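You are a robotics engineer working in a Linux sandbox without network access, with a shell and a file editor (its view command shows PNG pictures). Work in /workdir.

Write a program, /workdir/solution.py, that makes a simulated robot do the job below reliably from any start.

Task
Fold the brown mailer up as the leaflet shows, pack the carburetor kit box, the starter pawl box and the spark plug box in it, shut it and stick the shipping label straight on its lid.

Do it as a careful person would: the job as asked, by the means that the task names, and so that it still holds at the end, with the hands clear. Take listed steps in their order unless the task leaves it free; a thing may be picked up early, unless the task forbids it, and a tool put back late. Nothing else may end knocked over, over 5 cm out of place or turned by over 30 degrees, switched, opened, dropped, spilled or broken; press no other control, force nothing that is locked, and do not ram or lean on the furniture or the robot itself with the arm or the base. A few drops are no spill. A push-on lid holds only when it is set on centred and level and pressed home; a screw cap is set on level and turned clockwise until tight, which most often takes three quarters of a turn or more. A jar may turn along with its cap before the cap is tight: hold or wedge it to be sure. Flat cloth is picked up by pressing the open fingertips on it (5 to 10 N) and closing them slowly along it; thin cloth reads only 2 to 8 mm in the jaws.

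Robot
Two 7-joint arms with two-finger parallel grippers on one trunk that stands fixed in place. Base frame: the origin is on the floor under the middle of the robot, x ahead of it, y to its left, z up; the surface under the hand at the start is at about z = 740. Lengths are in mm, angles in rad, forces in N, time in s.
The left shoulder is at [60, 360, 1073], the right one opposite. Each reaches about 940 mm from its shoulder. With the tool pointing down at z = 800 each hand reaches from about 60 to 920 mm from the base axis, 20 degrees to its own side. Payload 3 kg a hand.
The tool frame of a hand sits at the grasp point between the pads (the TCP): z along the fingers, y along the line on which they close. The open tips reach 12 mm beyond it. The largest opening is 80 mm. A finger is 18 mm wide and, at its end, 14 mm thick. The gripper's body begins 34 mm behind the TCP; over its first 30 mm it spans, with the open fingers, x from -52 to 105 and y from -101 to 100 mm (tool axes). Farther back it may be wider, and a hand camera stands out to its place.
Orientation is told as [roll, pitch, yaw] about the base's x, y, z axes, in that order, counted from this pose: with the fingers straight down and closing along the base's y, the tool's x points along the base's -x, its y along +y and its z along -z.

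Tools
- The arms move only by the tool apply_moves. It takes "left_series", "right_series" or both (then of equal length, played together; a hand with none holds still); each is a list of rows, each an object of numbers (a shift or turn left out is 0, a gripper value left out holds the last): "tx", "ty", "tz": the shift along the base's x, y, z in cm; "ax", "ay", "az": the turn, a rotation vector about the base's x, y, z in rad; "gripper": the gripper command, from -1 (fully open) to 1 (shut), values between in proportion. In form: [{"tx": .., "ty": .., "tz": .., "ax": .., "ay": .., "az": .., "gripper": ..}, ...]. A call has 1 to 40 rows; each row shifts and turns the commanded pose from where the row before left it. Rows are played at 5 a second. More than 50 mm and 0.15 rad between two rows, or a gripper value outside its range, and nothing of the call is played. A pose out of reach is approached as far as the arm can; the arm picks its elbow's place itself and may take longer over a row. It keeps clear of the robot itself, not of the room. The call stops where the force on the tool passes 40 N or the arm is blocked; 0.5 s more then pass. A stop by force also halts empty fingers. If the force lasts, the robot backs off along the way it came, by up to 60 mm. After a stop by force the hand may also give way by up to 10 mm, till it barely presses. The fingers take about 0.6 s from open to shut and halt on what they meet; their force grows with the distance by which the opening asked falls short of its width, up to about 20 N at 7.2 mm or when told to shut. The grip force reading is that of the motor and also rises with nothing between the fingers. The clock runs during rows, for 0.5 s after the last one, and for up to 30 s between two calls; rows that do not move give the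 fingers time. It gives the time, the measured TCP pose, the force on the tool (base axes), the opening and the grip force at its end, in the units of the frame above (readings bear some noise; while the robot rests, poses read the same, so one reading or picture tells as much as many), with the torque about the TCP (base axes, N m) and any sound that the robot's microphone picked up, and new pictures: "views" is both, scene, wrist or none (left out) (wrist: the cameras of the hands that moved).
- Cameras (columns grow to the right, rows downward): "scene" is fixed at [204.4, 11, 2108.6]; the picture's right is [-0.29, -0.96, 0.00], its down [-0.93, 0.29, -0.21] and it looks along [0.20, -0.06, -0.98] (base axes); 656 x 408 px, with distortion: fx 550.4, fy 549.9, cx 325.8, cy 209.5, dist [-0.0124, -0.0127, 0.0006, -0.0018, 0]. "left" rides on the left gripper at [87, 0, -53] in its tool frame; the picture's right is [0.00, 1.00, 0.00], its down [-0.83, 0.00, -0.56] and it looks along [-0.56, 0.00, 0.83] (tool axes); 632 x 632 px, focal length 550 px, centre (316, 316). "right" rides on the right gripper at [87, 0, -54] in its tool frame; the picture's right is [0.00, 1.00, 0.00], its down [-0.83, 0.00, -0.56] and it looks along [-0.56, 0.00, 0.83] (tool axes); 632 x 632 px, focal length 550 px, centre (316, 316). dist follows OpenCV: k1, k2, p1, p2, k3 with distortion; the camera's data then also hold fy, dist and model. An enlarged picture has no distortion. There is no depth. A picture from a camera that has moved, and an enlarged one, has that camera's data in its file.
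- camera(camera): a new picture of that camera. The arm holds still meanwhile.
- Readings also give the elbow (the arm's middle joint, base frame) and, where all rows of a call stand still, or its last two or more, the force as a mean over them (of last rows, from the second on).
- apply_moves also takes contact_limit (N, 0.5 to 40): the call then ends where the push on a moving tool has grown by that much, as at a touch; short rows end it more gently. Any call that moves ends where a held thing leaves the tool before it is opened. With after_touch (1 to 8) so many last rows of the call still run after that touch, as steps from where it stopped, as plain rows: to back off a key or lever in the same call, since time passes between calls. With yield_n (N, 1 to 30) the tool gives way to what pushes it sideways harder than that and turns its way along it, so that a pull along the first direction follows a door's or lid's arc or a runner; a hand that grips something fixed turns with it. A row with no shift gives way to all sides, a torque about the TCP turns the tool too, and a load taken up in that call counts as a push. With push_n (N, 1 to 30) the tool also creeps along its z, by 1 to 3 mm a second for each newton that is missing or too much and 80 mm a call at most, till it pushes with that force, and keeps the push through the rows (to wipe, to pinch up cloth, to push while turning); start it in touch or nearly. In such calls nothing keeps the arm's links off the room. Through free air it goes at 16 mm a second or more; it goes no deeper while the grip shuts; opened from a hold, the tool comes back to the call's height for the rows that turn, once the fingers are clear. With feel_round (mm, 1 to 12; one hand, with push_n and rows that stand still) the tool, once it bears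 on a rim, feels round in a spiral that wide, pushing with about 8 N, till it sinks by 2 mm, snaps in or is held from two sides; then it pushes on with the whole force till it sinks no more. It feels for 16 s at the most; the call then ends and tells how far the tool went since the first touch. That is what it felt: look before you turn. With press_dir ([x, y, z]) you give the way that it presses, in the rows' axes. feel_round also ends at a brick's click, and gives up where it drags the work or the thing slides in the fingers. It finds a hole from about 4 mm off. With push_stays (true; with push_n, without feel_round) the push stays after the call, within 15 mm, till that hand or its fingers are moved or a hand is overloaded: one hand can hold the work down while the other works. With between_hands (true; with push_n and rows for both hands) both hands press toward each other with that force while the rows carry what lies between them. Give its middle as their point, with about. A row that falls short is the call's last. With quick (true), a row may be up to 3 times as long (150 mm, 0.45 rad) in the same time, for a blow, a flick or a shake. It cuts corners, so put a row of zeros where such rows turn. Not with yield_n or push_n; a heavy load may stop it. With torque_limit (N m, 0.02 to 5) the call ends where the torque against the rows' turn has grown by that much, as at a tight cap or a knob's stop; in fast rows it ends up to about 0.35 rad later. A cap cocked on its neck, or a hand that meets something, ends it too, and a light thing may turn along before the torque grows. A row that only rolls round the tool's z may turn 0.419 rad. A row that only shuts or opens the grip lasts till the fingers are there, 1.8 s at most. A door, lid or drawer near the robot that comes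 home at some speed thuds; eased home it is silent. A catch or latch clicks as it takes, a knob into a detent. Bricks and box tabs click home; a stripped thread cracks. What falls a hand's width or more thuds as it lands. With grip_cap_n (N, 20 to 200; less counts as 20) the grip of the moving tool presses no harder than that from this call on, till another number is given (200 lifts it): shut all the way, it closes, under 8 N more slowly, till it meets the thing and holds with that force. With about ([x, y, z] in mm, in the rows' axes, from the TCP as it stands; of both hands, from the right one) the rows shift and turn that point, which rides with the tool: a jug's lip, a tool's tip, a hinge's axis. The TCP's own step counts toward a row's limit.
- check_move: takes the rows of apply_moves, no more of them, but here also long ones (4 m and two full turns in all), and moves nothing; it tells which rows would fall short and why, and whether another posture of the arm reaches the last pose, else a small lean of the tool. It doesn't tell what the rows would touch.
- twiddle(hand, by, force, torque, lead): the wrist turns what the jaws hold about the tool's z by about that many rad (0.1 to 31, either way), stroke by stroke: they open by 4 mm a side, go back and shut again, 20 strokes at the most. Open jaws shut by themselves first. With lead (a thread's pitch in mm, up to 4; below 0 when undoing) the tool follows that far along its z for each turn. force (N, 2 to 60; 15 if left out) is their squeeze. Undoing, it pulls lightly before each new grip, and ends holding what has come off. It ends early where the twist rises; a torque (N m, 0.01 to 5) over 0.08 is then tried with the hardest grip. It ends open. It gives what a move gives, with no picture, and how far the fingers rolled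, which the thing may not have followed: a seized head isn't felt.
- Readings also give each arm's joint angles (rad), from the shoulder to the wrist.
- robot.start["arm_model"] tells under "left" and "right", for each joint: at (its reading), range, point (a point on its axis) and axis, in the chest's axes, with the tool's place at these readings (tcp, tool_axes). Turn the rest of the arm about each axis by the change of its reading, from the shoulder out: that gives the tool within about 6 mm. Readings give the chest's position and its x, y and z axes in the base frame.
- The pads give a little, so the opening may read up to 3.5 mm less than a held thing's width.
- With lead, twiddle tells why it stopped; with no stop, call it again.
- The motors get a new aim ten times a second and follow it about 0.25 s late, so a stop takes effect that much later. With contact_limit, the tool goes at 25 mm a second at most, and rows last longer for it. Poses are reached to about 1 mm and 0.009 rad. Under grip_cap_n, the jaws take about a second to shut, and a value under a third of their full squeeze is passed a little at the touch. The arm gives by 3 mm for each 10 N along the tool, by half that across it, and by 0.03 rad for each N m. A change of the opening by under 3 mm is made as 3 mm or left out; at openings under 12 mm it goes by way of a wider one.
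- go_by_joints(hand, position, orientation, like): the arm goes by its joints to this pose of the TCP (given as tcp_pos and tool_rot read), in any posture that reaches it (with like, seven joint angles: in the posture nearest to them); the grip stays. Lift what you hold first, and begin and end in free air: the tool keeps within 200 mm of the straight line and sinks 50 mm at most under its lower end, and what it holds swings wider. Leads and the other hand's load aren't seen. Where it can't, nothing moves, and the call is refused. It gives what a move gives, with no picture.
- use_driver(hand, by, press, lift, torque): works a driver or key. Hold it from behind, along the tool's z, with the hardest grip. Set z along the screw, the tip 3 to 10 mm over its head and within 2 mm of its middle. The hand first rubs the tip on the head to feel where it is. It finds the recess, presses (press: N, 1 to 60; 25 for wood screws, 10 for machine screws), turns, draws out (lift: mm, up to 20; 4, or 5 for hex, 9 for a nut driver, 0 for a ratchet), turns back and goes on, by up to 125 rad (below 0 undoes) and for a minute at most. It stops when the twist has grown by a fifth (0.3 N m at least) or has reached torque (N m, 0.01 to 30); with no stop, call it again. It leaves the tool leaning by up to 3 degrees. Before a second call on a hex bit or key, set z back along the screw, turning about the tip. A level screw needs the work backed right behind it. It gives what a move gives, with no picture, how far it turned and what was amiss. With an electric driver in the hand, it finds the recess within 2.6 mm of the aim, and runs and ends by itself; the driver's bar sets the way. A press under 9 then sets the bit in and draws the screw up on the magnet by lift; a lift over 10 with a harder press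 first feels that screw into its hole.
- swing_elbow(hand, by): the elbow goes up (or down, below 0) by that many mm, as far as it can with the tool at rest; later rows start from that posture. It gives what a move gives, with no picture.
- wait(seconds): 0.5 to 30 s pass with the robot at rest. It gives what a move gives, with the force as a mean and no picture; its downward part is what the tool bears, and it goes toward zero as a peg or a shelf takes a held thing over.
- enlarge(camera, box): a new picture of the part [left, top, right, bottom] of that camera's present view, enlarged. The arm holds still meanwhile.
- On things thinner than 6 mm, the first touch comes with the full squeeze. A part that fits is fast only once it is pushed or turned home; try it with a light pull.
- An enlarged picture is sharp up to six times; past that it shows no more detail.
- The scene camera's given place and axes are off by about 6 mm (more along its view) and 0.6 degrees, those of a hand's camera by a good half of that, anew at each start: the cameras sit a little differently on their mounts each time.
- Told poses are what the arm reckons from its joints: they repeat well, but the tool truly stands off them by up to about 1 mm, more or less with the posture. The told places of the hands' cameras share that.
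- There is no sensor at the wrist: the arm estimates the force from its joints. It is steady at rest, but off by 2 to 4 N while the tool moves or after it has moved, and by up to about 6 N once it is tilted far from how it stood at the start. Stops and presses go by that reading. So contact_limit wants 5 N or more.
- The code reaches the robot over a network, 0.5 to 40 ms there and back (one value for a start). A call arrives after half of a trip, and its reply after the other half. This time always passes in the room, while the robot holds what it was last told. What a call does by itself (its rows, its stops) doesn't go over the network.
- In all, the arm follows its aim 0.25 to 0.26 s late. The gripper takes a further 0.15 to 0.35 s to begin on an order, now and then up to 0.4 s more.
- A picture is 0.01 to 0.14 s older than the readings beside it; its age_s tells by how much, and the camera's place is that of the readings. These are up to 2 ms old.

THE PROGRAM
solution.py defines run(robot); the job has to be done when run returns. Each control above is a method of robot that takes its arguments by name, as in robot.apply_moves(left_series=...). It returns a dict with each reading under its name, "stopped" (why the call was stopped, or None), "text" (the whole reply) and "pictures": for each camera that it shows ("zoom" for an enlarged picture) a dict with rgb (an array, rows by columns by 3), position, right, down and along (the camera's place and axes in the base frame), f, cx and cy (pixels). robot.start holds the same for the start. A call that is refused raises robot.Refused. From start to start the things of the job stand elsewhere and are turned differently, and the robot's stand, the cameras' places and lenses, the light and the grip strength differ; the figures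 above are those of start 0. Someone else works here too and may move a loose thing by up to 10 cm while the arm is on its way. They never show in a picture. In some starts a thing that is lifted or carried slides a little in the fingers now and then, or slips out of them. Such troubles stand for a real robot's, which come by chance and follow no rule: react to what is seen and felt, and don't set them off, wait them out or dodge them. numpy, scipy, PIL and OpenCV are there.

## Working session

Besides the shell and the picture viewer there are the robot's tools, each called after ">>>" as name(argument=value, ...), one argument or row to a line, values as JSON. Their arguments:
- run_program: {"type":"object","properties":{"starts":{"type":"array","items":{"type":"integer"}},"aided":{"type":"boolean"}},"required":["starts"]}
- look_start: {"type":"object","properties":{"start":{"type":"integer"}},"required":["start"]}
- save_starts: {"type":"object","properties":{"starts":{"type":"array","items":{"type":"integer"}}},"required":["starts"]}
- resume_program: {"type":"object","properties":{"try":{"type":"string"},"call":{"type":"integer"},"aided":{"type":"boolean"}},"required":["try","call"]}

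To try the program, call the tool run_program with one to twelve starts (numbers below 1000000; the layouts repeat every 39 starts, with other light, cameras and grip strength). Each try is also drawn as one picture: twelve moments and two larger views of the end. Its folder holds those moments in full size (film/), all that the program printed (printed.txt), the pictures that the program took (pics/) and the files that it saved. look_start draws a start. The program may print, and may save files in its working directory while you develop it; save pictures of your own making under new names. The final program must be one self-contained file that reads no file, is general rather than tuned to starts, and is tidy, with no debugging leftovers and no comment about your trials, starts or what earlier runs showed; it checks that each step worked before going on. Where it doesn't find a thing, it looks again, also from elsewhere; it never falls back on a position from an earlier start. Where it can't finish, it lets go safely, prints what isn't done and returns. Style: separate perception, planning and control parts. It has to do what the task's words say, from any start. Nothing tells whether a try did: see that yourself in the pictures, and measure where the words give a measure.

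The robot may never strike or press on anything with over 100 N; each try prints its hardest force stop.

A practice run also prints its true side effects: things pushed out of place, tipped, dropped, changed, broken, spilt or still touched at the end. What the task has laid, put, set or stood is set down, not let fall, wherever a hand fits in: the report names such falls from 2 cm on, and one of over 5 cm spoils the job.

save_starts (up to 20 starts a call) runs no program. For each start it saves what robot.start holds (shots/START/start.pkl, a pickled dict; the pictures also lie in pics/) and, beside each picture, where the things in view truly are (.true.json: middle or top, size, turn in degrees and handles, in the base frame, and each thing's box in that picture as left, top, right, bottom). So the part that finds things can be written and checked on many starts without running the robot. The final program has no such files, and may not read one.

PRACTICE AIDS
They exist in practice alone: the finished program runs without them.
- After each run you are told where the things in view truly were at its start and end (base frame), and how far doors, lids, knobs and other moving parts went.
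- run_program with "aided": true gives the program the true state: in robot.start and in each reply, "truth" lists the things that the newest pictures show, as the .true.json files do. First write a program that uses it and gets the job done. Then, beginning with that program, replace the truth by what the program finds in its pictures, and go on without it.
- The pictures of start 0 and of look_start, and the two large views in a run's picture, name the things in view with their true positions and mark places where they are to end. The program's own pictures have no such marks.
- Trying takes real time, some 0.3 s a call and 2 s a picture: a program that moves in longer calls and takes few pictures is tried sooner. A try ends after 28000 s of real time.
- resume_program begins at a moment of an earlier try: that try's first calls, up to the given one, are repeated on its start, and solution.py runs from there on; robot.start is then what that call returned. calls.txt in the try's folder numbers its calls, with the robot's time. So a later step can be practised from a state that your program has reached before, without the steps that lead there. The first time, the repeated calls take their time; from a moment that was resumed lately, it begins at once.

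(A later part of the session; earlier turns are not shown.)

```bash
cd /workdir; sed -n 318,500p src/50_job.py
```

```text
        on_top = drawing_pose(hand, self.boxes[name], shift)
        self.arms.travel(hand, on_top + 115 * Z)
        self.arms.go(hand, *[on_top + height * Z for height in (80, 45, 22, 10, 4, 0, -2.5)])
        self.arms.go(hand, *[on_top + (shift - 2.5 * Z)] * 2, step=8)
        self.arms.lift(hand, 115)
        self.boxes[name] = self.boxes[name].shifted(shift)

    def pick_box(self, name):
        """Lift a box; returns the hand that holds it."""
        for _ in range(5):
            box, hand = self.find_box_again(name)
            if max(overreach(hand, box, self.edge), crowding(hand, box, self.other_boxes(name), self.mailer)) > 0:
                self.draw_box(hand, name)
                continue
            self.arms.go(hand, *[box_grasp(hand, box, above, GRIP_PLAY) for above in (80, 28)], step=25)
            if not self.arms.go(hand, box_grasp(hand, box, 0, GRIP_PLAY), step=5, contact_limit=8):
                self.arms.grip_gently(hand, box.size[1] - 8)
                if abs(self.arms.width(hand) - box.size[1]) < 5:
                    self.load = hand, name
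                    self.arms.go(hand, box_grasp(hand, box, 105, -8), step=22, carrying=True)
                    return hand
                self.arms.release(hand, box.size[1] + GRIP_PLAY)
            self.arms.lift(hand, 100)
        raise Failed(f"the fingers do not get hold of the {name}")

    def park_box(self, name, path):
        spot = plan_parking(self.boxes[name], self.other_boxes(name), path, self.places, self.edge, self.end)
        if spot is None:
            raise Failed(f"there is no room for the {name}")
        for hand in HANDS:
            self.arms.travel(hand, rest_pose(hand))
        self.set_on_table(self.pick_box(name), name, self.boxes[name]._replace(x=spot.x, y=spot.y))

    def pack(self, name):
        if not box_in_mailer(self.views, name, self.mailer):
            self.bring_to(self.places.packing)
            hand = self.pick_box(name)
            box, pose_at = self.boxes[name], functools.partial(packing_pose, self.mailer.frame, name)
            self.go_round(hand, pose_at(95, box.size[1] - 8))
            self.confirm()
            self.set_down(hand, box, pose_at)
            self.look()
            if not box_in_mailer(self.views, name, self.mailer):
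                raise Failed(f"the {name} is not in the mailer")
        del self.boxes[name]

    # ---- the front and back walls

    def fold_front_wall(self):
        if abs(self.mailer.x - self.edge - 100) > 9 or abs(wrap(self.mailer.yaw + 90)) > 5:
            self.place_blank()
        aside = np.clip(self.mailer.y - np.interp(self.mailer.x, (360, 440), (25, -80)), -40, 32)
        frame = self.frame("right").moved(aside)
        outside = behind(frame, -1, WALL_CREASE + WALL + 12, 0, 28)
        self.stand_by("left")
        self.arms.travel("right", outside + 110 * Z, ready_for=on_wall(frame, -1, 70))
        self.press("left", self.frame("left").pose(-aside, 21, 0, 180, (14, 26)), 27)
        self.arms.go("right", *[outside + height * Z for height in (75, 45, 28, 20)])
        if self.arms.go("right", outside + -12 * Z, step=5, contact_limit=7):
            self.edge -= 16
            raise Failed("the blank does not overhang the table")
        self.arms.go("right", *[under_front_wall(frame, angle) for angle in (0, 8, 18, 30, 42, 52)],
                     *[on_wall(frame, -1, angle) for angle in range(70, 151, 10)], step=8)
        self.arms.wait(6)
        self.arms.go("right", *[on_wall(frame, -1, angle) for angle in (125, 100, 70)], step=15)
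        self.arms.lift("right", 90)
        self.arms.lift("left", 130)
        self.arms.travel("left", scoop(self.frame("left"), 125, 150))
        self.look({"front wall": 84})
        self.check("front wall", 72)

    def hold_base(self):
        self.press("right", self.frame("right").pose(-20, -30, 0, 0, (0, -14)), 25, confirmed=True)

    def raise_lid(self):
        """Tip the blank to get a finger under the tuck flap, and swing that up."""
        if self.fold("back wall") > 30:
            return
        self.arms.travel("left", scoop(self.frame("left"), 125, 150))
        held = self.shift("right", self.pinch("right", FAR_PINCH), self.places.back)
        self.look()
        frame, tipped = self.frame("left"), functools.partial(tipping_blank, self.frame("right"), wall_pinch(held, 0))
        self.arms.move({"right": [tipped(angle) for angle in (4, 8, 12, 15, 15, 15)],
                        "left": [scoop(frame, *place) for place in
                                 ((120, 130), (115, 110), (108, 90), (100, 70), (90, 14), (60, 12))]},
                       step=10, turn=4, carrying=True)
        self.arms.move({"right": [tipped(angle) for angle in (10, 5, 2, 0)],
                        "left": [scoop(frame, 62, 14), *[scoop_swing(frame, angle) for angle in (12, 16, 21)]]},
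                       step=7, turn=2.5, carrying=True)
        self.unpinch("right", held)
        self.hold_base()
        self.arms.go("left", *[scoop_swing(frame, angle) for angle in range(25, 91, 5)], step=10)
        self.arms.wait(4)
        self.arms.go("left", *[behind_flap(frame.moved(32), angle) for angle in (86, 75, 65, 55, 46, 37)], step=15)
        self.look({"back wall": 44})
        self.check("back wall", 30)

    def fold_back_wall(self):
        if self.fold("back wall") > 60:
            return
        if self.arms.force("right")[2] < 9:
            self.bring_to(self.places.back, 17)
            self.hold_base()
        frame = self.frame("left").moved(32)
        way = way_behind_lid(frame, self.fold("back wall"))
        if np.linalg.norm(way[0].p - self.arms.aim["left"].p) > 70:
            del way[0]
            self.go_round("left", way[0] + 50 * Z)
        self.arms.go("left", *way, step=15)
        self.arms.go("left", *[on_wall(frame, 1, angle) for angle in (80, 90, 100, 110, 120, 130, 140, 145, 150)],
                     step=5)
        self.arms.wait(10)
        self.arms.go("left", *[on_wall(frame, 1, angle) for angle in (130, 110, 90, 70)],
                     behind(frame, 1, 162, 45, 30), leanest("left", lambda lean: behind(frame, 1, 222, 160, lean), 20),
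                     step=12)
        self.arms.go("left", self.arms.aim["left"] + frame.way(230, -20, 20))
        self.arms.lift("right", 140)
        self.stand_by("right", "left")
        self.look({"back wall": 75, "lid": -22})
        self.check("back wall", 60)

    # ---- the ears and the sides

    def fold_ear(self, hand, end):
        self.bring_to(self.places.sides)
        other, ear = OTHER[hand], f"{hand} {ENDS[end]} ear"
        frame, wall, first = self.frame(hand), self.fold(f"{ENDS[end]} wall"), self.fold(ear) - 8
        start = on_ear(frame, end, wall, first, 7)
        self.arms.travel(hand, start.drawn_back(130), swivel=55 if end > 0 else 30)
        if end > 0:
            self.press(other, strip_holder(self.frame(other), 0), 12)
        else:
            held = self.pinch(other)
            self.arms.go(other, wall_pinch(held, 0) + -3.5 * Z)
        self.arms.go(hand, *[start.drawn_back(distance) for distance in (95, 60, 36, 20, 9, 0)])
        self.arms.go(hand, *[on_ear(frame, end, wall, angle) for angle in range(0, 151, 15) if angle > first], step=8)
        self.arms.wait(6)
        self.arms.go(hand, *[on_ear(frame, end, wall, angle) for angle in (130, 110, 90, 70)],
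                     on_ear(frame, end, wall, 70, 6), step=12)
        self.arms.go(hand, self.arms.aim[hand].drawn_back(65), step=25)
        self.stand_by(hand)
        if end > 0:
            self.arms.lift(other, 130)
        else:
            self.unpinch(other, held)
        self.look({ear: 88, "back wall": min(self.fold("back wall"), 68)})
        self.check(ear, 72)

    def raise_side(self, hand, held):
        """The other hand tips the mailer, so that a finger gets under the side strip."""
        frame, other = self.frame(hand), OTHER[hand]
        self.arms.move({other: [wall_pinch(held, 0, roll) for roll in (4, 8, 12, 12, 12, 12)],
                        hand: [under_strip(frame, *place) for place in
                               ((250, 110), (250, 100), (250, 90), (250, 80), (242, 65), (224, 65))]},
                       step=10, turn=4, carrying=True)
        self.arms.move({other: [wall_pinch(held, 0, roll) for roll in (8, 4, 0)],
                        hand: [under_strip(frame, u, 65) for u in (223, 220, 216)]}, turn=2, carrying=True)
        self.arms.go(hand, *[on_side(frame, *key) for key in SIDE_RAISING], step=8)

    def square_back_wall(self, hand):
        """Press on a back ear's top edge, which draws the back wall upright; returns the way to let it go."""
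        frame, wall = self.frame(hand), self.fold("back wall")
        self.arms.travel(hand, on_ear_top(frame, wall, 70) + frame.way(0, -25), on_ear_top(frame, wall, 35))
        self.arms.go(hand, on_ear_top(frame, wall, 8), step=9)
        self.arms.bear(hand, 14, push_stays=True)
        offset = self.arms.aim[hand].p - on_ear_top(frame, wall).p
        self.arms.bear(hand, 14, *[on_ear_top(frame, angle) + offset for angle in (*np.linspace(wall, 90, 8)[1:], 90)],
                       push_stays=True)
        return [on_ear_top(frame, angle, above) + offset for angle, above in ((85, 3), (80, 8), (80, 90))]

    def lock_side(self, hand):
        """Squeeze the doubled wall, and press it down with the palm till its tabs snap in."""
        frame = self.frame(hand)
        for height in (33, 29, 37):
            self.arms.go(hand, *[squeezing(frame, height, width) for width in (31, 31, 26, 22, 18, 14, 14, 14, 14)],
                         step=7, turn=5)
            self.arms.go(hand, frame.pose(98, 0, 28.5, width=14), *[round_side(frame, 28.5, 0)] * 5, turn=5)
            if 7 < self.arms.width(hand) < 11.5:
                break
            self.arms.grip(hand, 24)
        else:
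            raise Failed("the inner wall does not come down")
        clicks = self.arms.clicks
```

```bash
cd /workdir; cat src/40_control.py; cat src/25_things.py src/28_eyes.py; cat src/90_dev.py
```

```text
# ======================================================================================
# Control
# ======================================================================================

DOWNWARD = {"press_dir": [0, 0, -1]}
COMPLIANCE = vec(0.17, 0.17, 0.27)       # mm by which the arm gives for each N


class Blocked(Failed):
    """A hand has run into something."""


class Arms:
    """Moves the hands through poses and keeps the newest readings."""

    def __init__(self, robot):
        self.robot = robot
        self.readings = dict(robot.start)
        chest = vec(*robot.start["chest position"])
        self.kinematics = {hand: Kinematics(robot.start["arm_model"][hand], hand, chest) for hand in HANDS}
        self.aim = {hand: self.pose(hand) for hand in HANDS}
        self.clicks = 0                  # how often a click has been heard
        self.trail = []                  # the rows played since a hand was last in free air

    def call(self, control, **arguments):
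        reply = getattr(self.robot, control)(**arguments)
        self.readings.update(reply)
        self.clicks += bool(re.search(r"^heard.*click", reply["text"], re.MULTILINE))
        return reply

    def pose(self, hand):
        axes = Rotation.from_euler("xyz", self.readings[f"{hand}_tool_rot"]).as_matrix() @ FINGERS_DOWN
        return Pose.from_axes(hand, self.readings[f"{hand}_tcp_pos"], axes, self.width(hand))

    def width(self, hand):
        return self.readings[f"{hand}_grip_width"]

    def force(self, hand):
        return vec(*self.readings[f"{hand}_wrist_force"])

    def joints(self, hand):
        return vec(*self.readings[f"{hand}_joint angles"])

    def wait(self, seconds):
        self.call("wait", seconds=seconds)

    def resume_from_measured(self, hand):
        self.aim[hand] = self.pose(hand).grip(self.aim[hand].width)

    def _rows(self, paths, step, turn):
        """The poses of each hand, row by row, beginning with the present ones."""
        rows = {hand: [self.aim[hand]] for hand in paths}
        for index in range(max(map(len, paths.values()))):
            legs = {hand: (rows[hand][-1], path[min(index, len(path) - 1)]) for hand, path in paths.items()}
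            count = max(1, *(int(np.ceil(share - 1e-6)) for start, end in legs.values() for share in (
                np.linalg.norm(end.p - start.p) / step,
                np.linalg.norm([end.yaw - start.yaw, *(end.lean - start.lean)]) / turn)))
            for hand, (start, end) in legs.items():
                rows[hand] += [start.toward(end, (row + 1) / count) for row in range(count)]
        return rows

    @staticmethod
    def _series(poses):
        return [dict(zip(("tx", "ty", "tz", "ax", "ay", "az", "gripper"), map(float, (
            *(end.p - start.p) / 10, *Rotation.from_matrix(end.axes @ start.axes.T).as_rotvec(),
            np.clip(1 - end.width / 40, -1, 1))))) for start, end in zip(poses, poses[1:])]

    def move(self, paths, step=40, turn=8, carrying=False, **options):
        """Play a list of poses for each given hand; returns whether `contact_limit` ended it early."""
        rows = self._rows(paths, step, turn)
        while min(map(len, rows.values())) > 1:
            played = {hand: poses[:41] for hand, poses in rows.items()}
            reply = self.call("apply_moves", **{f"{hand}_series": self._series(poses)
                                                for hand, poses in played.items()}, **options)
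            stop, short = reply["stopped"] or "", "out of reach" in reply["text"]
            row = re.search(r"row (\d+)", stop)
            done = int(row[1]) if row else 40
            self.trail = [] if "push_n" in options else [
                *self.trail, {hand: poses[:done] for hand, poses in played.items()}]
            for hand, poses in played.items():
                self.aim[hand] = poses[min(done, len(poses) - 1)]
                if stop or short or "push_n" in options:
                    self.resume_from_measured(hand)
            if "left the tool" in stop:
                if carrying:
                    raise Failed("the fingers have lost their hold")
                rows = self._rows({hand: poses[done:] for hand, poses in rows.items()}, step, turn)
            elif stop and "contact_limit" in options:
                return True
            elif stop or short and any(np.linalg.norm(self.aim[hand].p - played[hand][-1].p) > 12 for hand in rows):
                raise Blocked(stop or "a pose is out of reach")
            else:
                rows = {hand: poses[40:] for hand, poses in rows.items()}
        return False

    def forget_trail(self):
        self.trail = []

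    def retrace(self):
        """Go back the way the hands came."""
        for rows in self.trail[::-1]:
            self.move({hand: poses[::-1] for hand, poses in rows.items()})

    def go(self, hand, *poses, **options):
        return self.move({hand: poses}, **options)

    def grip(self, hand, width, rows=4, **options):
        return self.go(hand, *[self.aim[hand].grip(width)] * rows, **options)

    def grip_gently(self, hand, width):
        """Close with no more force than a light carton bears, till the next `release`."""
        self.grip(hand, width, 7, grip_cap_n=22)

    def release(self, hand, width):
        self.grip(hand, width, 5)
        self.grip(hand, width, 1, grip_cap_n=200)

    def lift(self, hand, height):
        self.go(hand, self.aim[hand] + 12 * Z, self.aim[hand] + height * Z, step=30)
        self.resume_from_measured(hand)
        self.forget_trail()

    def bear(self, hand, force, *poses, **options):
        """Press straight down along the poses, or where the hand is."""
        self.go(hand, *poses or [self.aim[hand]] * 8, push_n=force, **DOWNWARD, **options)

    def hold_down(self, hand, force, rows=12):
        """Press straight down from close above, and stay there while the other hand works."""
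        self.bear(hand, 10, *[self.aim[hand]] * rows)
        for _ in range(2):
            self.go(hand, *[self.aim[hand] + (self.force(hand) - force * Z) * COMPLIANCE] * 3)
        if self.force(hand)[2] < force / 2:
            raise Failed(f"the {hand} hand finds nothing to press on")

    def _by_joints(self, hand, pose, joints, halvings=2):
        """Go to a posture, in shorter legs if it is refused; returns whether the hand got there."""
        angles = Rotation.from_matrix(pose.axes @ FINGERS_DOWN).as_euler("xyz")
        try:
            reply = self.call("go_by_joints", hand=hand, position=pose.p.tolist(),
                              orientation=angles.tolist(), like=joints.tolist())
        except self.robot.Refused:
            arm, middle = self.kinematics[hand], (self.joints(hand) + joints) / 2
            halfway = Pose.from_axes(hand, *arm.forward(middle)[:2], pose.width)
            halfway += max(min(self.aim[hand].p[2], pose.p[2]) - halfway.p[2], 0) * Z
            return (halvings > 0 and abs(middle - joints).max() > 0.2
                    and self._by_joints(hand, halfway, arm.reach(middle, halfway), halvings - 1)
                    and self._by_joints(hand, pose, joints, halvings - 1))
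        self.aim[hand], self.trail = pose.grip(self.aim[hand].width), []
        if reply["stopped"]:
            self.resume_from_measured(hand)
            raise Failed(reply["stopped"])
        return True

    def unfold(self, hand, pose, swivel=45):
        """Go from any posture to a pose high in free air, with the elbow out."""
        joints = self.kinematics[hand].posture(pose, swivel)
        for share in (0.5, 1.0):
            if self._by_joints(hand, pose, joints):
                break
            self.go(hand, self.aim[hand].toward(pose, share))
        else:
            self._by_joints(hand, pose, joints)

    def travel(self, hand, *path, swivel=45, ready_for=None):
        """Go through free air along the poses, into a posture that suits the last one or `ready_for`."""
        if abs(path[-1].width - self.aim[hand].width) > 0.5:
            self.grip(hand, path[-1].width, 1)
        poses = [self.aim[hand]]
        for end in path:
            start = poses[-1]
            count = int(max(6, np.linalg.norm(end.p - start.p) / 15, abs(end.yaw - start.yaw) / 6))
            poses += [start.toward(end, (index + 1) / count) for index in range(count)]
        arm = self.kinematics[hand]
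        goal = arm.off_the_wall(arm.reach(arm.posture(ready_for or path[-1], swivel), path[-1]), path[-1])
        stops = arm.route(self.joints(hand), goal, poses)
        if stops is None:                # the elbow may first have to come round, with the tool at rest
            swung = arm.posture(poses[0], swivel)
            first, second = arm.route(self.joints(hand), swung, [poses[0]] * 9), arm.route(swung, goal, poses)
            stops = first and second and first + second
        if stops is None:
            self.go(hand, self.aim[hand] + 40 * Z)
            stops = [(pose + 90 * Z, arm.reach(goal, pose + 90 * Z, 10)) for pose in path] + [(path[-1], goal)]
        for pose, joints in stops:
            if not self._by_joints(hand, pose, joints):
                self.go(hand, pose.grip(self.aim[hand].width))


def box_pixels(view, name):
    """Where the picture has the colour of the named box."""
    red, green, blue = np.moveaxis(view.tone, -1, 0)
    match = {"carburetor kit box": (red - green < -0.2) & (green - blue < -0.28) & (blue > -1.5),
             "starter pawl box": (red - green > 0.4) & (red - 2 * green + blue > 0.3) & (red > -1.5),
             "spark plug box": (green - blue > 0.55) & (2 * green - red - blue > 0.42) & (red > -1.2)}[name]
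    return cv2.morphologyEx(match.astype(np.uint8), cv2.MORPH_CLOSE, np.ones((3, 3)))


def fit_box(view, contour, name, floor):
    """The box whose outline best fits a contour, on whichever face it lies, and the misfit in mm."""
    compass = np.array([(cos(angle), sin(angle)) for angle in range(0, 360, 12)]).T
    extents = (contour @ compass).max(0) + 0.5
    (x, y), sides, yaw = cv2.minAreaRect(view.ground(contour, floor + 12)[:, :2].astype(np.float32))
    scale = view.focal[0] / view.depth(vec(x, y, floor))
    length, width, height = BOX_SIZES[name]
    fits = []
    for size, unlikely in (((length, width, height), 0), ((length, height, width), 0.7),
                           ((width, height, length), 0.7)):
        fit = least_squares(
            lambda place: ((view.project(Box(*place, size, floor).corners) @ compass).max(0) - extents) / scale,
            (x, y, yaw + 90 * (sides[1] > sides[0])), loss="soft_l1", max_nfev=12)
        fits.append((Box(*fit.x, size, floor), abs(fit.fun).mean() + unlikely))
    return min(fits, key=lambda fit: fit[1])


def find_box(views, name, edge, floor=TABLE, tolerance=1.5):
    """The named box from the view that shows it best; None if no view shows it well."""
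    sightings = []
    for view in views:
        for contour in cv2.findContours(box_pixels(view, name), cv2.RETR_EXTERNAL, cv2.CHAIN_APPROX_SIMPLE)[0]:
            contour = cv2.convexHull(contour)[:, 0].astype(float)
            on_table = view.ground(contour, floor + 12)[:, :2].astype(np.float32)
            x, y = on_table.mean(0)
            if 700 < cv2.contourArea(on_table) < 9000 and edge < x < edge + 620 and abs(y) < 600:
                box, misfit = fit_box(view, contour, name, floor)
                pixel = view.depth(box.corners[0]) / view.focal[0]
                hidden = view.sample(view.clear, view.project(box.corners)[None]).min() < 0.9
                if misfit < tolerance + pixel and not (hidden and box.size != BOX_SIZES[name]):
                    sightings.append((misfit + pixel / 2 + 2 * hidden, box))
    return min(sightings, key=lambda sighting: sighting[0])[1] if sightings else None


def box_in_mailer(views, name, mailer):
    """Whether a view shows the box's colour within the mailer's walls."""
    for view in views:
        rows, columns = np.nonzero(box_pixels(view, name) * view.clear)
        u, v, _ = mailer.frame.local(view.ground(np.c_[columns, rows], TABLE + 20)).T
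        pixel = view.depth(mailer.frame.origin) / view.focal[0]
        if np.sum((abs(u) < 90) & (abs(v) < 58)) * pixel ** 2 > 400:
            return True
    return False


def refine_label(views, images, frame):
    """The label near a guess, in images where it is lighter than what is around it; or None."""
    for cell, span, yaws in ((2.0, 15, np.arange(-15, 16, 3)), (0.7, 4, np.arange(-2.5, 2.6, 0.5))):
        xs, ys = (np.arange(middle - span - 72, middle + span + 72, cell) for middle in frame.origin[:2])
        rim = [(LABEL + np.sign(LABEL) * grow * (2 * cell + 1.5), weight) for grow, weight in ((1, -1), (0, 1), (-1, 0))]
        x, y, yaw, score = best_match(merged_map(views, images, xs, ys, FEEDER_TOP), rim, xs, ys, frame.yaw + yaws)
        frame = Frame((x, y), yaw, height=FEEDER_TOP)
    return frame if score > 0.2 else None


def find_label(views):
    """The label on its dark feeder; its frame's v points from the free end to the feeder."""
    xs, ys = np.arange(280, 1000, 4.0), np.arange(-680, 100, 4.0)
    images = [np.clip(view.tone[..., 1] / 0.4, -1.5, 1.5) for view in views]
    evidence = merged_map(views, images, xs, ys, FEEDER_TOP)
    x, y, yaw, score = best_match(evidence, [(FEEDER, -1), (LABEL, 1)], xs, ys, range(-180, 180, 8))
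    return refine_label(views, images, Frame((x, y), yaw)) if score > 0.55 else None


PRINT_CELL = 0.5


def print_map(view, middle, axes, margin=0, sag=0):
    """The fine detail of a picture, drawn on a label whose far end hangs down by `sag`."""
    u, v = np.meshgrid(*(np.arange(-half - margin, half + margin, PRINT_CELL) for half in (35, 47)))
    pixels = view.project(middle + np.stack([u, v, -sag * (np.maximum(v + 17, 0) / 67) ** 1.5], -1) @ axes.T)
    tone = view.sample(view.tone[..., 1], pixels)
    detail = cv2.GaussianBlur(tone, (0, 0), 2) - cv2.GaussianBlur(tone, (0, 0), 6)
    return np.clip(detail, -0.12, 0.12) * (view.sample(view.clear, pixels) > 0.99)


def find_print(view, known, middle, axes, sag=0, reach=25):
    """How far the label with a known print is from a place (across, along, turn); None if it is not there."""
    matches = []
    for angle in range(-24, 25):
        turn = rotation(Z, angle)
        scores = cv2.matchTemplate(print_map(view, middle, axes @ turn, reach, sag), known, cv2.TM_CCORR)
        _, score, _, spot = cv2.minMaxLoc(scores)
        matches.append((score / np.sum(known ** 2), *turn[:2, :2] @ (vec(*spot) * PRINT_CELL - reach), angle))
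    score, *offset = max(matches)
    global LASTP;LASTP=vec(score,*offset)
    return vec(*offset) if score > 0.3 else None


class Eyes:
    """Takes pictures, and knows each camera's colour cast and mounting error."""

    def __init__(self, arms):
        self.arms = arms
        self.errors = {camera: np.zeros(6) for camera in CAMERA_SPREAD}
        self.tones = {}
        self.overview = None

    def _view(self, camera, picture):
        mount = np.eye(3) if camera == "scene" else self.arms.pose(camera).axes
        view = View(camera, picture, mount, robot_spheres(self.arms))
        if camera not in self.tones:
            self.tones[camera] = table_tone(view).astype(np.float32)
        view.tone -= self.tones[camera]
        view.correct(self.errors[camera])
        return view

    def take(self, camera):
        view = self._view(camera, self.arms.call("camera", camera=camera)["pictures"][camera])
        if camera == "scene":
            self.overview = view
        return view

    def close_up(self, points, margin=50):
        """The part of the scene camera's view around some points, enlarged."""
        pixels = self.overview.project(np.concatenate([points + margin * way for way in (X, -X, Y, -Y)]))
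        size = np.array(self.overview.clear.shape[::-1])
        low = np.clip(pixels.min(0), 0, size - 40)
        box = [int(edge) for edge in (*low, *np.clip(pixels.max(0), low + 40, size))]
        return self._view("scene", self.arms.call("enlarge", camera="scene", box=box)["pictures"]["zoom"])

    def around(self, mailer):
        return [self.close_up(mailer.corners), self.take("left"), self.take("right")]

    def calibrate(self, views, blank):
        """Fit the cameras' errors to views of the flat blank; returns the blank, or None."""
        errors = dict(self.errors)
        fit = fit_outline(views, blank, {}, errors, (25, 12, 6, 3, 3))
        if fit.share < 0.6:
            return None
        self.errors = errors
        return fit.mailer


# ---- development shim
import pickle, base64, zlib, traceback, sys, time
np.set_printoptions(precision=1, suppress=True, linewidth=220)
def short(n): return n.replace('left ','L').replace('right ','R').replace(' wall','').replace('wall ','').replace('front ear','fe').replace('back ear','be').replace('lid wing','wg').replace(' flap','')
class Tap:
    def __init__(s, robot, n=0, T=None):
        s.r = robot; s.n = n; s.Refused = robot.Refused; s.start = dict(robot.start); s.T = T or {}; s.trace = []; s.log = open('log.txt', 'w'); s.note('start', robot.start)
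    def say(s, *a): print(f'#{s.n} {s.clock:.0f}s', *a, file=s.log, flush=True)
    def note(s, name, r, kw={}):
        s.clock = r.get('clock', getattr(s, '__dict__').get('clock', 0)); f = sys._getframe(2); L = []
        while f:
            if isinstance(f.f_locals.get('self'), Workplace): L.append(f'{f.f_code.co_name}:{f.f_lineno}')
            f = f.f_back
        now = {t['name'].replace('brown mailer ', ''): {**t, 'n': s.n} for t in r.get('truth') or []}; s.T.update(now)
        notes = [l[:120] for l in r.get('text', '').split('\n') if l.startswith('heard') or 'out of reach' in l] + ([f"STOP {r['stopped'][:150]}"] if r.get('stopped') else [])
        s.trace.append(dict(n=s.n, call=name, at=L, truth=now, notes=notes, hands=[h for h in HANDS if h + '_series' in kw or kw.get('hand') == h], **{k: v for k, v in r.items() if k.startswith(('left', 'right', 'clock'))}))
        if notes: s.say(L[:1], *notes)
        return r
    def __getattr__(s, name):
        def f(**kw):
            s.n += 1
            try: return s.note(name, getattr(s.r, name)(**kw), kw)
            except s.Refused as e: s.say('REFUSED', name, kw.get('hand'), np.array(kw.get('position', 0)), str(e)[:160]); raise
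        return f
def true_mailer(T, old=None):
    m = T['brown mailer']; folds = dict(old.folds) if old else dict.fromkeys(CREASES, 0.)
    folds.update({k: T[k]['now'] for k in CREASES if k in T})
    M = Mailer(*m['centre'][:2], m['yaw'], folds); new = [k for k in CREASES if k in T and T[k].get('n') == m.get('n')]
    def res(v):
        pl = Mailer(*v, folds).placements(); r = [v[0] - M.x, v[1] - M.y, v[2] - M.yaw]
        for k in new:
            R, t = pl[k]; a = np.array(T[k]['axis']); d = R[:, :2] @ PANELS[k].pivot + t - T[k]['pivot']; w = R[:, :2] @ PANELS[k].axis
            if PANELS[k].parent == 'base' or max(abs(f) for f in folds.values()) < 2:
                r += list(np.cross(a, w)[2:] * 100)
                mid = np.array(PANELS[k].pivot, float)
                if k.startswith(('left','right')): mid[1] = {'ont ear': -94, 'ack ear': 94, 'id wing': 184}.get(k[-7:], 0)
                r += [np.cross(R[:, :2] @ mid + t - T[k]['pivot'], w)[2]]
        return r
    return Mailer(*least_squares(res, M[:3]).x, folds)

def describe(m): return f'{m.x:.1f} {m.y:.1f} {m.yaw:.1f} ' + ' '.join(f'{short(k)}={v:.0f}' for k, v in m.folds.items() if abs(v) > 1.5)
class DevEyes(Eyes):
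    def _view(s, camera, picture):
        v = super()._view(camera, picture)
        v.raw = (camera, {**picture, 'rgb': cv2.imencode('.jpg', picture['rgb'][..., ::-1], [1, 97, cv2.IMWRITE_JPEG_SAMPLING_FACTOR, cv2.IMWRITE_JPEG_SAMPLING_FACTOR_444])[1]}, v.mount, robot_spheres(s.arms))
        s.shots.append((s.arms.robot.n, v.raw)); return v
real_track = track_mailer; real_print = find_print
def run(robot):
    global track_mailer
    now = robot.start if 'left_tcp_pos' in robot.start else robot.wait(seconds=0.5)
    state = min(STATES, key=lambda st: np.linalg.norm(vec(*st['tcp']) - now['left_tcp_pos']) + np.linalg.norm(vec(*st['tcp2']) - now['right_tcp_pos']) + abs(st['clock'] - now['clock']) / 10 * (st['clock'] > 0)) if now['clock'] > 1 else None
    tap = Tap(robot, *((state['n'] + (now is not robot.start), state['T']) if state else ()))
    if state: tap.start.update({**now, **state['start']})
    job = Job(tap); job.eyes = eyes = DevEyes(job.arms); eyes.shots = []; looks = []; states = []
    if state:
        job.mailer = Mailer(*state['mailer']); job.edge = state['edge']; job.end = job.arms.kinematics['left'].wall = state.get('end', 750); job.label = Frame(*state['label'], height=FEEDER_TOP); job.places = state['places'] and WorkPlaces(*state['places'])
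        job.boxes = {k: Box(*b) for k, b in state['boxes'].items()}; eyes.errors, eyes.tones = state['errors'], state['tones']
        job.arms.aim = {h: Pose(*p) for h, p in state['aim'].items()}; eyes.take('scene')
    def track(views, expected, worked, *more):
        T = {k: t for k, t in tap.T.items() if t['n'] >= tap.n - len(views) + 1}
        true = true_mailer({'brown mailer': tap.T['brown mailer'], **T}, expected) if T else None
        seen = None if TRUTH == 2 else real_track(views, expected, worked, *more)
        looks.append(dict(n=tap.n, step=step, by=sys._getframe(1).f_code.co_name, views=[v.raw for v in views], expected=tuple(expected), worked=worked, true=true and tuple(true), listed=list(T), errors=dict(eyes.errors), tones=dict(eyes.tones)))
        if sys._getframe(1).f_code.co_name != 'confirm' or TRUTH < 2: tap.say('true' if true else 'seen', describe(true or seen) if true or seen else None, *(['| miss', vec(*seen[:3]) - true[:3], {short(k): round(seen.folds[k] - true.folds[k]) for k in CREASES if k in T and abs(seen.folds[k] - true.folds[k]) > 3}] if seen and true else ['| LOST'] if TRUTH < 2 and not seen else []))
        return true if TRUTH and true else seen
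    track_mailer = track
    global find_print
    def fp(*a, **k):
        r = real_print(*a, **k); t = tap.T.get('shipping label'); tap.say('print', sys._getframe(1).f_code.co_name, np.round(LASTP, 2).tolist(), 'true', t and (vec(*t['centre']) - a[2]) @ a[3], t and round(wrap(t['yaw'] - bearing(*a[3][:2, 0])), 1)); return r
    find_print = fp
    def wrapped(i, name, f):
        def g():
            nonlocal step
            step = i; tap.say(f'--- {i} {name}', *([job.edge, job.end] if i == 1 else [])); m = job
            if i: states.append(dict(step=i, n=tap.n, clock=tap.clock, tcp=m.arms.readings['left_tcp_pos'], tcp2=m.arms.readings['right_tcp_pos'], T=dict(tap.T), start={k: tap.start[k] for k in ('arm_model', 'chest position')}, mailer=tuple(m.mailer), edge=m.edge, end=m.end, label=(m.label.origin, m.label.yaw), places=m.places and tuple(m.places), boxes={k: tuple(b) for k, b in m.boxes.items()}, errors=eyes.errors, tones=eyes.tones, aim={h: tuple(p) for h, p in m.arms.aim.items()}))
            try: f()
            except Failed as e: tap.say('FAILED', e); raise
        return g
    step = 0; steps = [st._replace(action=wrapped(i, st.name, st.action)) for i, st in enumerate(job.steps())][state['step'] if state else 0:UNTIL]
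    try: print('undone', [st.name for st in carry_out(job, steps)][:1], f'{tap.clock:.0f}s')
    except Exception: print(traceback.format_exc()[-600:])
    pickle.dump(dict(trace=tap.trace, looks=looks, shots=eyes.shots, errors=eyes.errors, tones=eyes.tones, edge=job.edge), open('dump.pkl', 'wb')); pickle.dump(states, open('states.pkl', 'wb'))
```

```bash
cd /workdir; sed -n 1,330p src/30_planning.py
```

```text
# ======================================================================================
# Planning
# ======================================================================================

TABLE_FRAME = Frame((0, 0), -90)         # the mailer is worked on with its front toward the robot
FREE_DEPTH = 465                         # the blank keeps to this much of the table
LEAFLET_DEPTH = 522                      # the leaflet stands behind this much of it
MIDDLE = vec(0, 60)                      # the flat blank's centre of weight
FOOTPRINT_CELL = 4.0


def rest_pose(hand):
    return TABLE_FRAME.of(hand).pose(390, 510, 230, 90, width=80)


def viewing_pose(hand, target, turn, height=260):
    """A pose within easy reach from which the hand's camera sees the table round a point."""
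    ahead = 0.67 * (height + 66) - 100
    pose = Frame(target, -90).of(hand).pose(20 + ahead * sin(turn), -ahead * cos(turn), height, turn, width=80)
    outward = np.clip(-SIDE[hand] * pose.p[1], -40, max(440, abs(target[1]) + 10))
    return pose._replace(p=vec(np.clip(pose.p[0], np.interp(outward, (200, 440), (420, 500)), 700),
                               -SIDE[hand] * outward, pose.p[2]))


def standby_pose(hand, mailer, width):
    """Beside the mailer and above the feeder, with the camera on the mailer."""
    outward = 250 - SIDE[hand] * mailer.y
    x = max(mailer.x, 60 + np.sqrt(max(430 ** 2 - (340 - outward) ** 2, 0)))
    return TABLE_FRAME.of(hand).pose(outward, x, 175, 90, (6, 0), width)


def leanest(hand, pose_at, lean):
    """The pose for the greatest lean, up to the given one, that the arm can reach."""
    while lean > 0 and slack(hand, pose_at(lean)) < 14:
        lean = max(0, lean - 1)
    return pose_at(lean)


def uncramped(hand, pose):
    """The pose moved away from the robot, till the arm need not fold up too tightly for it."""
    while np.linalg.norm(arm_span(hand, pose)) < 360:
        pose += 5 * X
    return pose


# ---- sliding the flat blank


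def footprint_map():
    """The distance from the flat blank's outline, negative inside, on a grid round its middle."""
    mask = np.zeros((200, 200), np.uint8)
    for panel in PANELS.values():
        cv2.fillConvexPoly(mask, np.round((panel.outline - MIDDLE) / FOOTPRINT_CELL + 100).astype(np.int32), 1)
    outside, inside = (cv2.distanceTransform(image, cv2.DIST_L2, 5) for image in (1 - mask, mask))
    return (outside - inside).T * FOOTPRINT_CELL


FOOTPRINT = footprint_map()
BLANK_HULL = cv2.convexHull(np.concatenate([panel.outline for panel in PANELS.values()])
                            .astype(np.float32))[:, 0] - MIDDLE


def place_of(mailer):
    """A place of the blank is the x and y of its middle, and its yaw."""
    return vec(*mailer.frame.point(*MIDDLE)[:2], mailer.yaw)


def blank_at(place):
    return Mailer.flat(*Frame(place, place[2]).point(*-MIDDLE)[:2], wrap(place[2], -90))


def carried(places, points):
    """Points given from the blank's middle, in the base frame for each place."""
    c, s = cos(places[..., 2:]), sin(places[..., 2:])
    u, v = points.T
    return places[..., :1] + c * u - s * v, places[..., 1:2] + s * u + c * v


def footprint_distance(u, v):
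    return FOOTPRINT[tuple(np.clip(axis / FOOTPRINT_CELL + 100.5, 0, 199).astype(int) for axis in (u, v))]


def clearance(places, outline):
    """The gap between the flat blank at each place and a small outline on the table."""
    points = np.concatenate([np.linspace(start, end, 4, endpoint=False)
                             for start, end in zip(outline, np.roll(outline, -1, 0))])
    c, s = cos(places[..., 2:]), sin(places[..., 2:])
    x, y = points[:, 0] - places[..., :1], points[:, 1] - places[..., 1:2]
    return footprint_distance(c * x + s * y, c * y - s * x).min(-1)


def polygon_distance(x, y, outline):
    """A lower bound of the distance of points from a convex outline; negative inside."""
    gaps = []
    for start, end in zip(outline, np.roll(outline, -1, 0)):
        normal = unit((end - start)[::-1] * (1, -1))
        normal *= np.sign(normal @ (start - outline.mean(0)))
        gaps.append((x - start[0]) * normal[0] + (y - start[1]) * normal[1])
    return np.max(gaps, 0)


def panel_depth(points):
    """How far points, given from the blank's middle, lie within their panels."""
    return -np.min([polygon_distance(*(points + MIDDLE).T, panel.outline) for panel in PANELS.values()], 0)


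def outline_gap(one, other):
    """A lower bound of the gap between two convex outlines; negative where they overlap."""
    def rim(outline):
        return np.linspace(outline, np.roll(outline, -1, 0), 8, endpoint=False).reshape(-1, 2).T

    return min(polygon_distance(*rim(one), other).min(), polygon_distance(*rim(other), one).min())


class WorkPlaces(NamedTuple):
    """The mailer's x and y for the front wall, for the back wall, for the sides, and from the packing on."""

    front: tuple
    back: tuple
    sides: tuple
    packing: tuple

    @property
    def swept(self):
        stops = [place_of(Mailer.flat(*place, -90)) for place in self[:3]]
        return np.r_[np.linspace(*stops[:2], 3), np.linspace(*stops[1:], 6)]

    def gap(self, box):
        """How far a box is from where the mailer will go, and from the room that the left hand needs."""
        room = (Frame(self.back, -90).outline(rectangle(-225, 0, 255, 305)),
                Frame(self.packing, -90).outline(rectangle(-215, 215, -110, 260)))
        return min(clearance(self.swept, box.outline).min(), *(outline_gap(box.outline, area) for area in room))


def plan_work_places(edge, feeder, present_y):
    """The front wall has to overhang the table, and the right hand needs room beside the feeder."""
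    back = np.clip(430, edge + 60, edge + 100)
    least_y = max(np.clip(present_y, -50, 0), np.interp(back, (430, 520), (-50, 60)))
    packing_y = np.interp(edge, (370, 450), (-40, 40))
    options = []
    for y, farther, aside in itertools.product(np.arange(least_y, least_y + 240, 20), range(0, 161, 20), (0, 30, 60)):
        x = back + farther
        cramped = 360 - np.hypot(x - 145, 234 - abs(y + aside))
        places = WorkPlaces((edge + 100, y), (back, y), (x, y + aside),
                            (min(x, max(edge + 70, 440)), np.clip(packing_y, y + aside - 110, y + aside)))
        options.append((y + aside + farther / 3 + 10 * max(cramped, 0) + 10 * max(x - 520, 0), places))
    for _, places in sorted(options):
        room = [Frame(places.sides, -90).outline(area)
                for area in (rectangle(0, 326, -110, 150), rectangle(0, 405, -22, 22))]
        if min(clearance(places.swept, feeder).min(), *(outline_gap(area, feeder) for area in room)) > 14:
            return places
    raise Failed("there is no room to work beside the label feeder")


def boxes_in_the_way(paths, work, boxes):
    """For each box and each path, whether it would be run into, there or later on."""
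    return np.array([(clearance(paths, box.outline).min(-1) < 14) | (work.gap(box) < 22) for box in boxes])


def plan_slide(start, work, edge, end, feeder, boxes):
    """Places that take the blank to the table's edge, round the feeder and round most boxes."""
    goal = place_of(Mailer.flat(*work.front, -90))
    shortest = wrap(goal[2] - start[2])
    turns = [shortest] + [shortest - 360 * np.sign(shortest)] * int(abs(shortest) > 110)
    shares = [(0, 1), (0, 0), (1, 1), (0, 0.5), (0.5, 1), (0.5, 0.5)]
    stations = [(start[:2] + goal[:2]) / 2, start[:2],
                *itertools.product(np.arange(edge + 60, edge + 320, 25), np.arange(-240, 280, 25))]
    corners = np.array([[start, (*station, start[2] + turn * early), (*station, start[2] + turn * late),
                         (*goal[:2], start[2] + turn)]
                        for turn in turns for early, late in shares for station in stations])

    def sampled(corners, counts):
        return np.concatenate([np.linspace(corners[..., leg, :], corners[..., leg + 1, :], count + 1, axis=-2)[..., 1:, :]
                               for leg, count in enumerate(counts)], -2)

    paths = sampled(corners, (8, 4 + int(max(map(abs, turns)) / 14), 8))
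    (reach, aside), present = carried(paths, BLANK_HULL), carried(start, BLANK_HULL)[0]
    trespass = np.max([min(16, clearance(start, feeder) - 2) - clearance(paths, feeder),
                       reach.max(-1) - max(edge + FREE_DEPTH, present.max() + 3),
                       min(180, present.min() - 3) - reach.min(-1), aside.max(-1) - end,
                       min(edge + 50, start[0] - 3) - paths[..., 0]], 0).max(-1)
    legs = np.linalg.norm(np.diff(corners, axis=1) * (1, 1, 2.5), axis=2)
    best = np.argmin(legs.sum(1) + 100 * np.maximum(trespass, 0) + 300 * boxes_in_the_way(paths, work, boxes).sum(0))
    return np.r_[[start], sampled(corners[best], np.ceil(legs[best] / 12).astype(int))]


@functools.cache
def stroke_grasps():
    """Pairs of points well within panels of the blank, each with the way from its first to its second."""
    grasps = [(vec(u, v) + np.outer((-half, half), (cos(angle), sin(angle))), angle)
              for u, v, half, angle in itertools.product(range(-60, 61, 15), range(-60, 61, 15), (115, 130),
                                                         range(0, 360, 15))]
    depths = panel_depth(np.concatenate([points for points, _ in grasps])).reshape(-1, 2).min(1)
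    return list(itertools.compress(grasps, depths > 19))


def plan_stroke(path, edge, feeder):
    """Two points of the blank to press on, and for how many places of the path they serve."""
    best = (-1, -np.inf, None)
    for points, angle in stroke_grasps():
        skew = wrap(path[:, 2] + angle + 90)
        x, y = carried(path, points)
        hand = np.array([(0, -100), (0, -50), (0, 0), (0, 50), (0, 100), (55, 0), (105, 0)])
        right = carried(np.c_[x[:, 1], y[:, 1], skew - 90], hand)
        fits = ((abs(skew) < 46) & (x.min(1) > max(edge + 18, 300)) & (x.max(1) < min(edge + 400, 790))
                & (y[:, 0] > -130) & (y[:, 1] < 130) & (polygon_distance(*right, feeder).min(1) > 34))
        count = int(np.argmin(np.r_[fits, False]))
        merit = -np.linalg.norm(points.mean(0)) - abs(skew[:max(count, 1)]).max()
        if (count, merit) > best[:2]:
            best = (count, merit, (points, angle))
    return best[0], best[2]


def pressing_poses(place, grasp, height):
    """Both hands on their points of the blank."""
    points, angle = grasp
    yaw = wrap(place[2] + angle, -90)
    return {hand: Frame((x, y), yaw).of(hand).pose(0, 0, height, 90)
            for hand, x, y in zip(HANDS, *carried(place, points))}


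# ---- the small boxes

GRIP_DEPTH = 12.5
GRIP_PLAY = 16                           # the fingers come down this much wider than a box
HAND_OUTLINE = np.array([(-52, -17), (-20, -102), (20, -102), (108, -20), (108, 20), (20, 102), (-20, 102), (-52, 17)])


def plan_parking(box, others, path, work, edge, end):
    """The nearest free spot for a box, out of the way; None if there is none."""
    spots = [box._replace(x=x, y=y) for x in np.arange(edge + 70, min(edge + 390, 790), 20)
             for y in np.arange(min(end - HAND_MARGIN, 560), 150, -20) if np.hypot(x - 60, y - 360) > 380]
    for spot in sorted(spots, key=lambda spot: np.hypot(spot.x - box.x, spot.y - box.y)):
        if (all(outline_gap(spot.outline, other.outline) > 40 for other in others)
                and min(clearance(path, spot.outline).min(), work.gap(spot)) > 38):
            return spot
    return None


def box_grasp(hand, box, above, opening, lean=None):
    """The fingers round the top of a box, `above` higher and `opening` wider than it.

    Unless `lean` is given, the hand leans toward or away from its shoulder no more than the arm asks for.
    """
    if lean is None:
        return max((box_grasp(hand, box, above, opening, lean) for lean in sorted(range(-32, 21, 2), key=abs)),
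                   key=lambda pose: min(0, slack(hand, pose) - 14, np.linalg.norm(arm_span(hand, pose)) - 330))
    shoulder = vec(60, -360 * SIDE[hand], box.floor)
    facing = bearing(box.x - shoulder[0], box.y - shoulder[1]) + 35 * SIDE[hand]
    frame = Frame((box.x, box.y), wrap(box.yaw, facing, 180) - 90, height=box.floor)
    inward = unit(frame.local(shoulder)[:2])
    return frame.pose(0, 0, box.size[2] - GRIP_DEPTH + above, 0, inward * lean, box.size[1] + opening)


def overreach(hand, box, edge):
    """How much nearer a box must be for the upright hand to get round it, clear of the leaflet."""
    return max(box.x + 102 * abs(sin(box.yaw)) + 20 * abs(cos(box.yaw)) - edge - LEAFLET_DEPTH,
               4 - slack(hand, box_grasp(hand, box, 0, 0, lean=0)))


def crowding(hand, box, others, mailer):
    """How much room the fingers lack among other boxes, or the hand beside the folded mailer."""
    span, pose = (box.size[1] + GRIP_PLAY) / 2 + FINGER, box_grasp(hand, box, 0, 0, lean=0)
    fingers = Frame((box.x, box.y), box.yaw).outline(rectangle(-9, 9, -span, span))
    gaps = [outline_gap(fingers, other.outline) for other in others]
    if mailer.folds["front wall"] > 20:
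        gaps.append(outline_gap(pose.p[:2] + HAND_OUTLINE @ pose.axes[:2, :2].T, mailer.outline))
    return 2 - min(gaps, default=99)


def drawing_pose(hand, box, way):
    """The edge of the shut fingertips on top of a box, with the hand leaning the way it will draw it."""
    heading = bearing(*way[:2])
    frame = Frame((box.x, box.y), wrap(heading, 40 * SIDE[hand], 180) - 90, height=box.floor)
    ahead = np.sign(frame.way(0, 1) @ way)
    return frame.pose(0, -4 * ahead, box.size[2], 0, (0, 20 * ahead), 0, (-9 * ahead, 0, TIP))


def plan_drawing(hand, box, others, mailer, edge, end):
    """The shift that lets the hand get round a box."""
    outlines = [thing.outline for thing in (mailer, *others)]

    def gaps(shift):
        return np.minimum([outline_gap(box.shifted(shift).outline, outline) for outline in outlines], 12)

    def cost(shift):
        spot, pose = box.shifted(shift), drawing_pose(hand, box, shift)
        lacks = (overreach(hand, spot, edge) + 15, crowding(hand, spot, others, mailer) + 12, edge + 50 - spot.x,
                 abs(spot.y) - max(end - HAND_MARGIN, abs(box.y)), 8 - slack(hand, pose),
                 pose.drawn_back(34).p[0] + 102 * abs(pose.axes[0, 1]) - edge - LEAFLET_DEPTH,
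                 3 * max((gaps(0 * X) - gaps(share * shift)).max() for share in (0.3, 1)))
        return np.linalg.norm(shift) + 10 * np.maximum(lacks, 0).sum()

    return min((rotation(Z, heading) @ X * distance
                for heading in range(0, 360, 30) for distance in (20, 35, 55, 80, 115)), key=cost)


def box_lookout(hand, box, edge):
    return box_grasp(hand, box._replace(yaw=0) if overreach(hand, box, edge) > 0 else box, 128, GRIP_PLAY)


def round_the_lid(hand, mailer, start, end):
    """The way from one pose to another that keeps to the side of the open mailer."""
    beside = -SIDE[hand] * max(265 - SIDE[hand] * mailer.y, *(-SIDE[hand] * pose.p[1] for pose in (start, end)))
    if max(start.p[0], end.p[0]) < mailer.x + 30:
        return [end]
    return [pose._replace(p=vec(max(pose.p[0], 440), beside, pose.p[2])) for pose in (start, end)] + [end]


# where the boxes go: across the mailer, lean of the hand, height of the fingertips
PACKING = {"carburetor kit box": (-40, 12, 16.5),
           "starter pawl box": (44, -12, 15.5),
           "spark plug box": (4, 0, 25.5)}


def packing_pose(frame, name, above, width):
    u, lean, height = PACKING[name]
    return frame.pose(u, 4, height + above, 0, (lean, 0), width)


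# ---- the front and back walls; `end` is -1 for the front one and 1 for the back one


def behind(frame, end, distance, height, lean, up=0, width=14):
    """Fingers side by side outside a wall, their leading edge (`up` from the tips) at a place."""
    return frame.pose(0, end * distance, height, 180, (0, end * lean), width, (-9 * end, 0, TIP - up))
```

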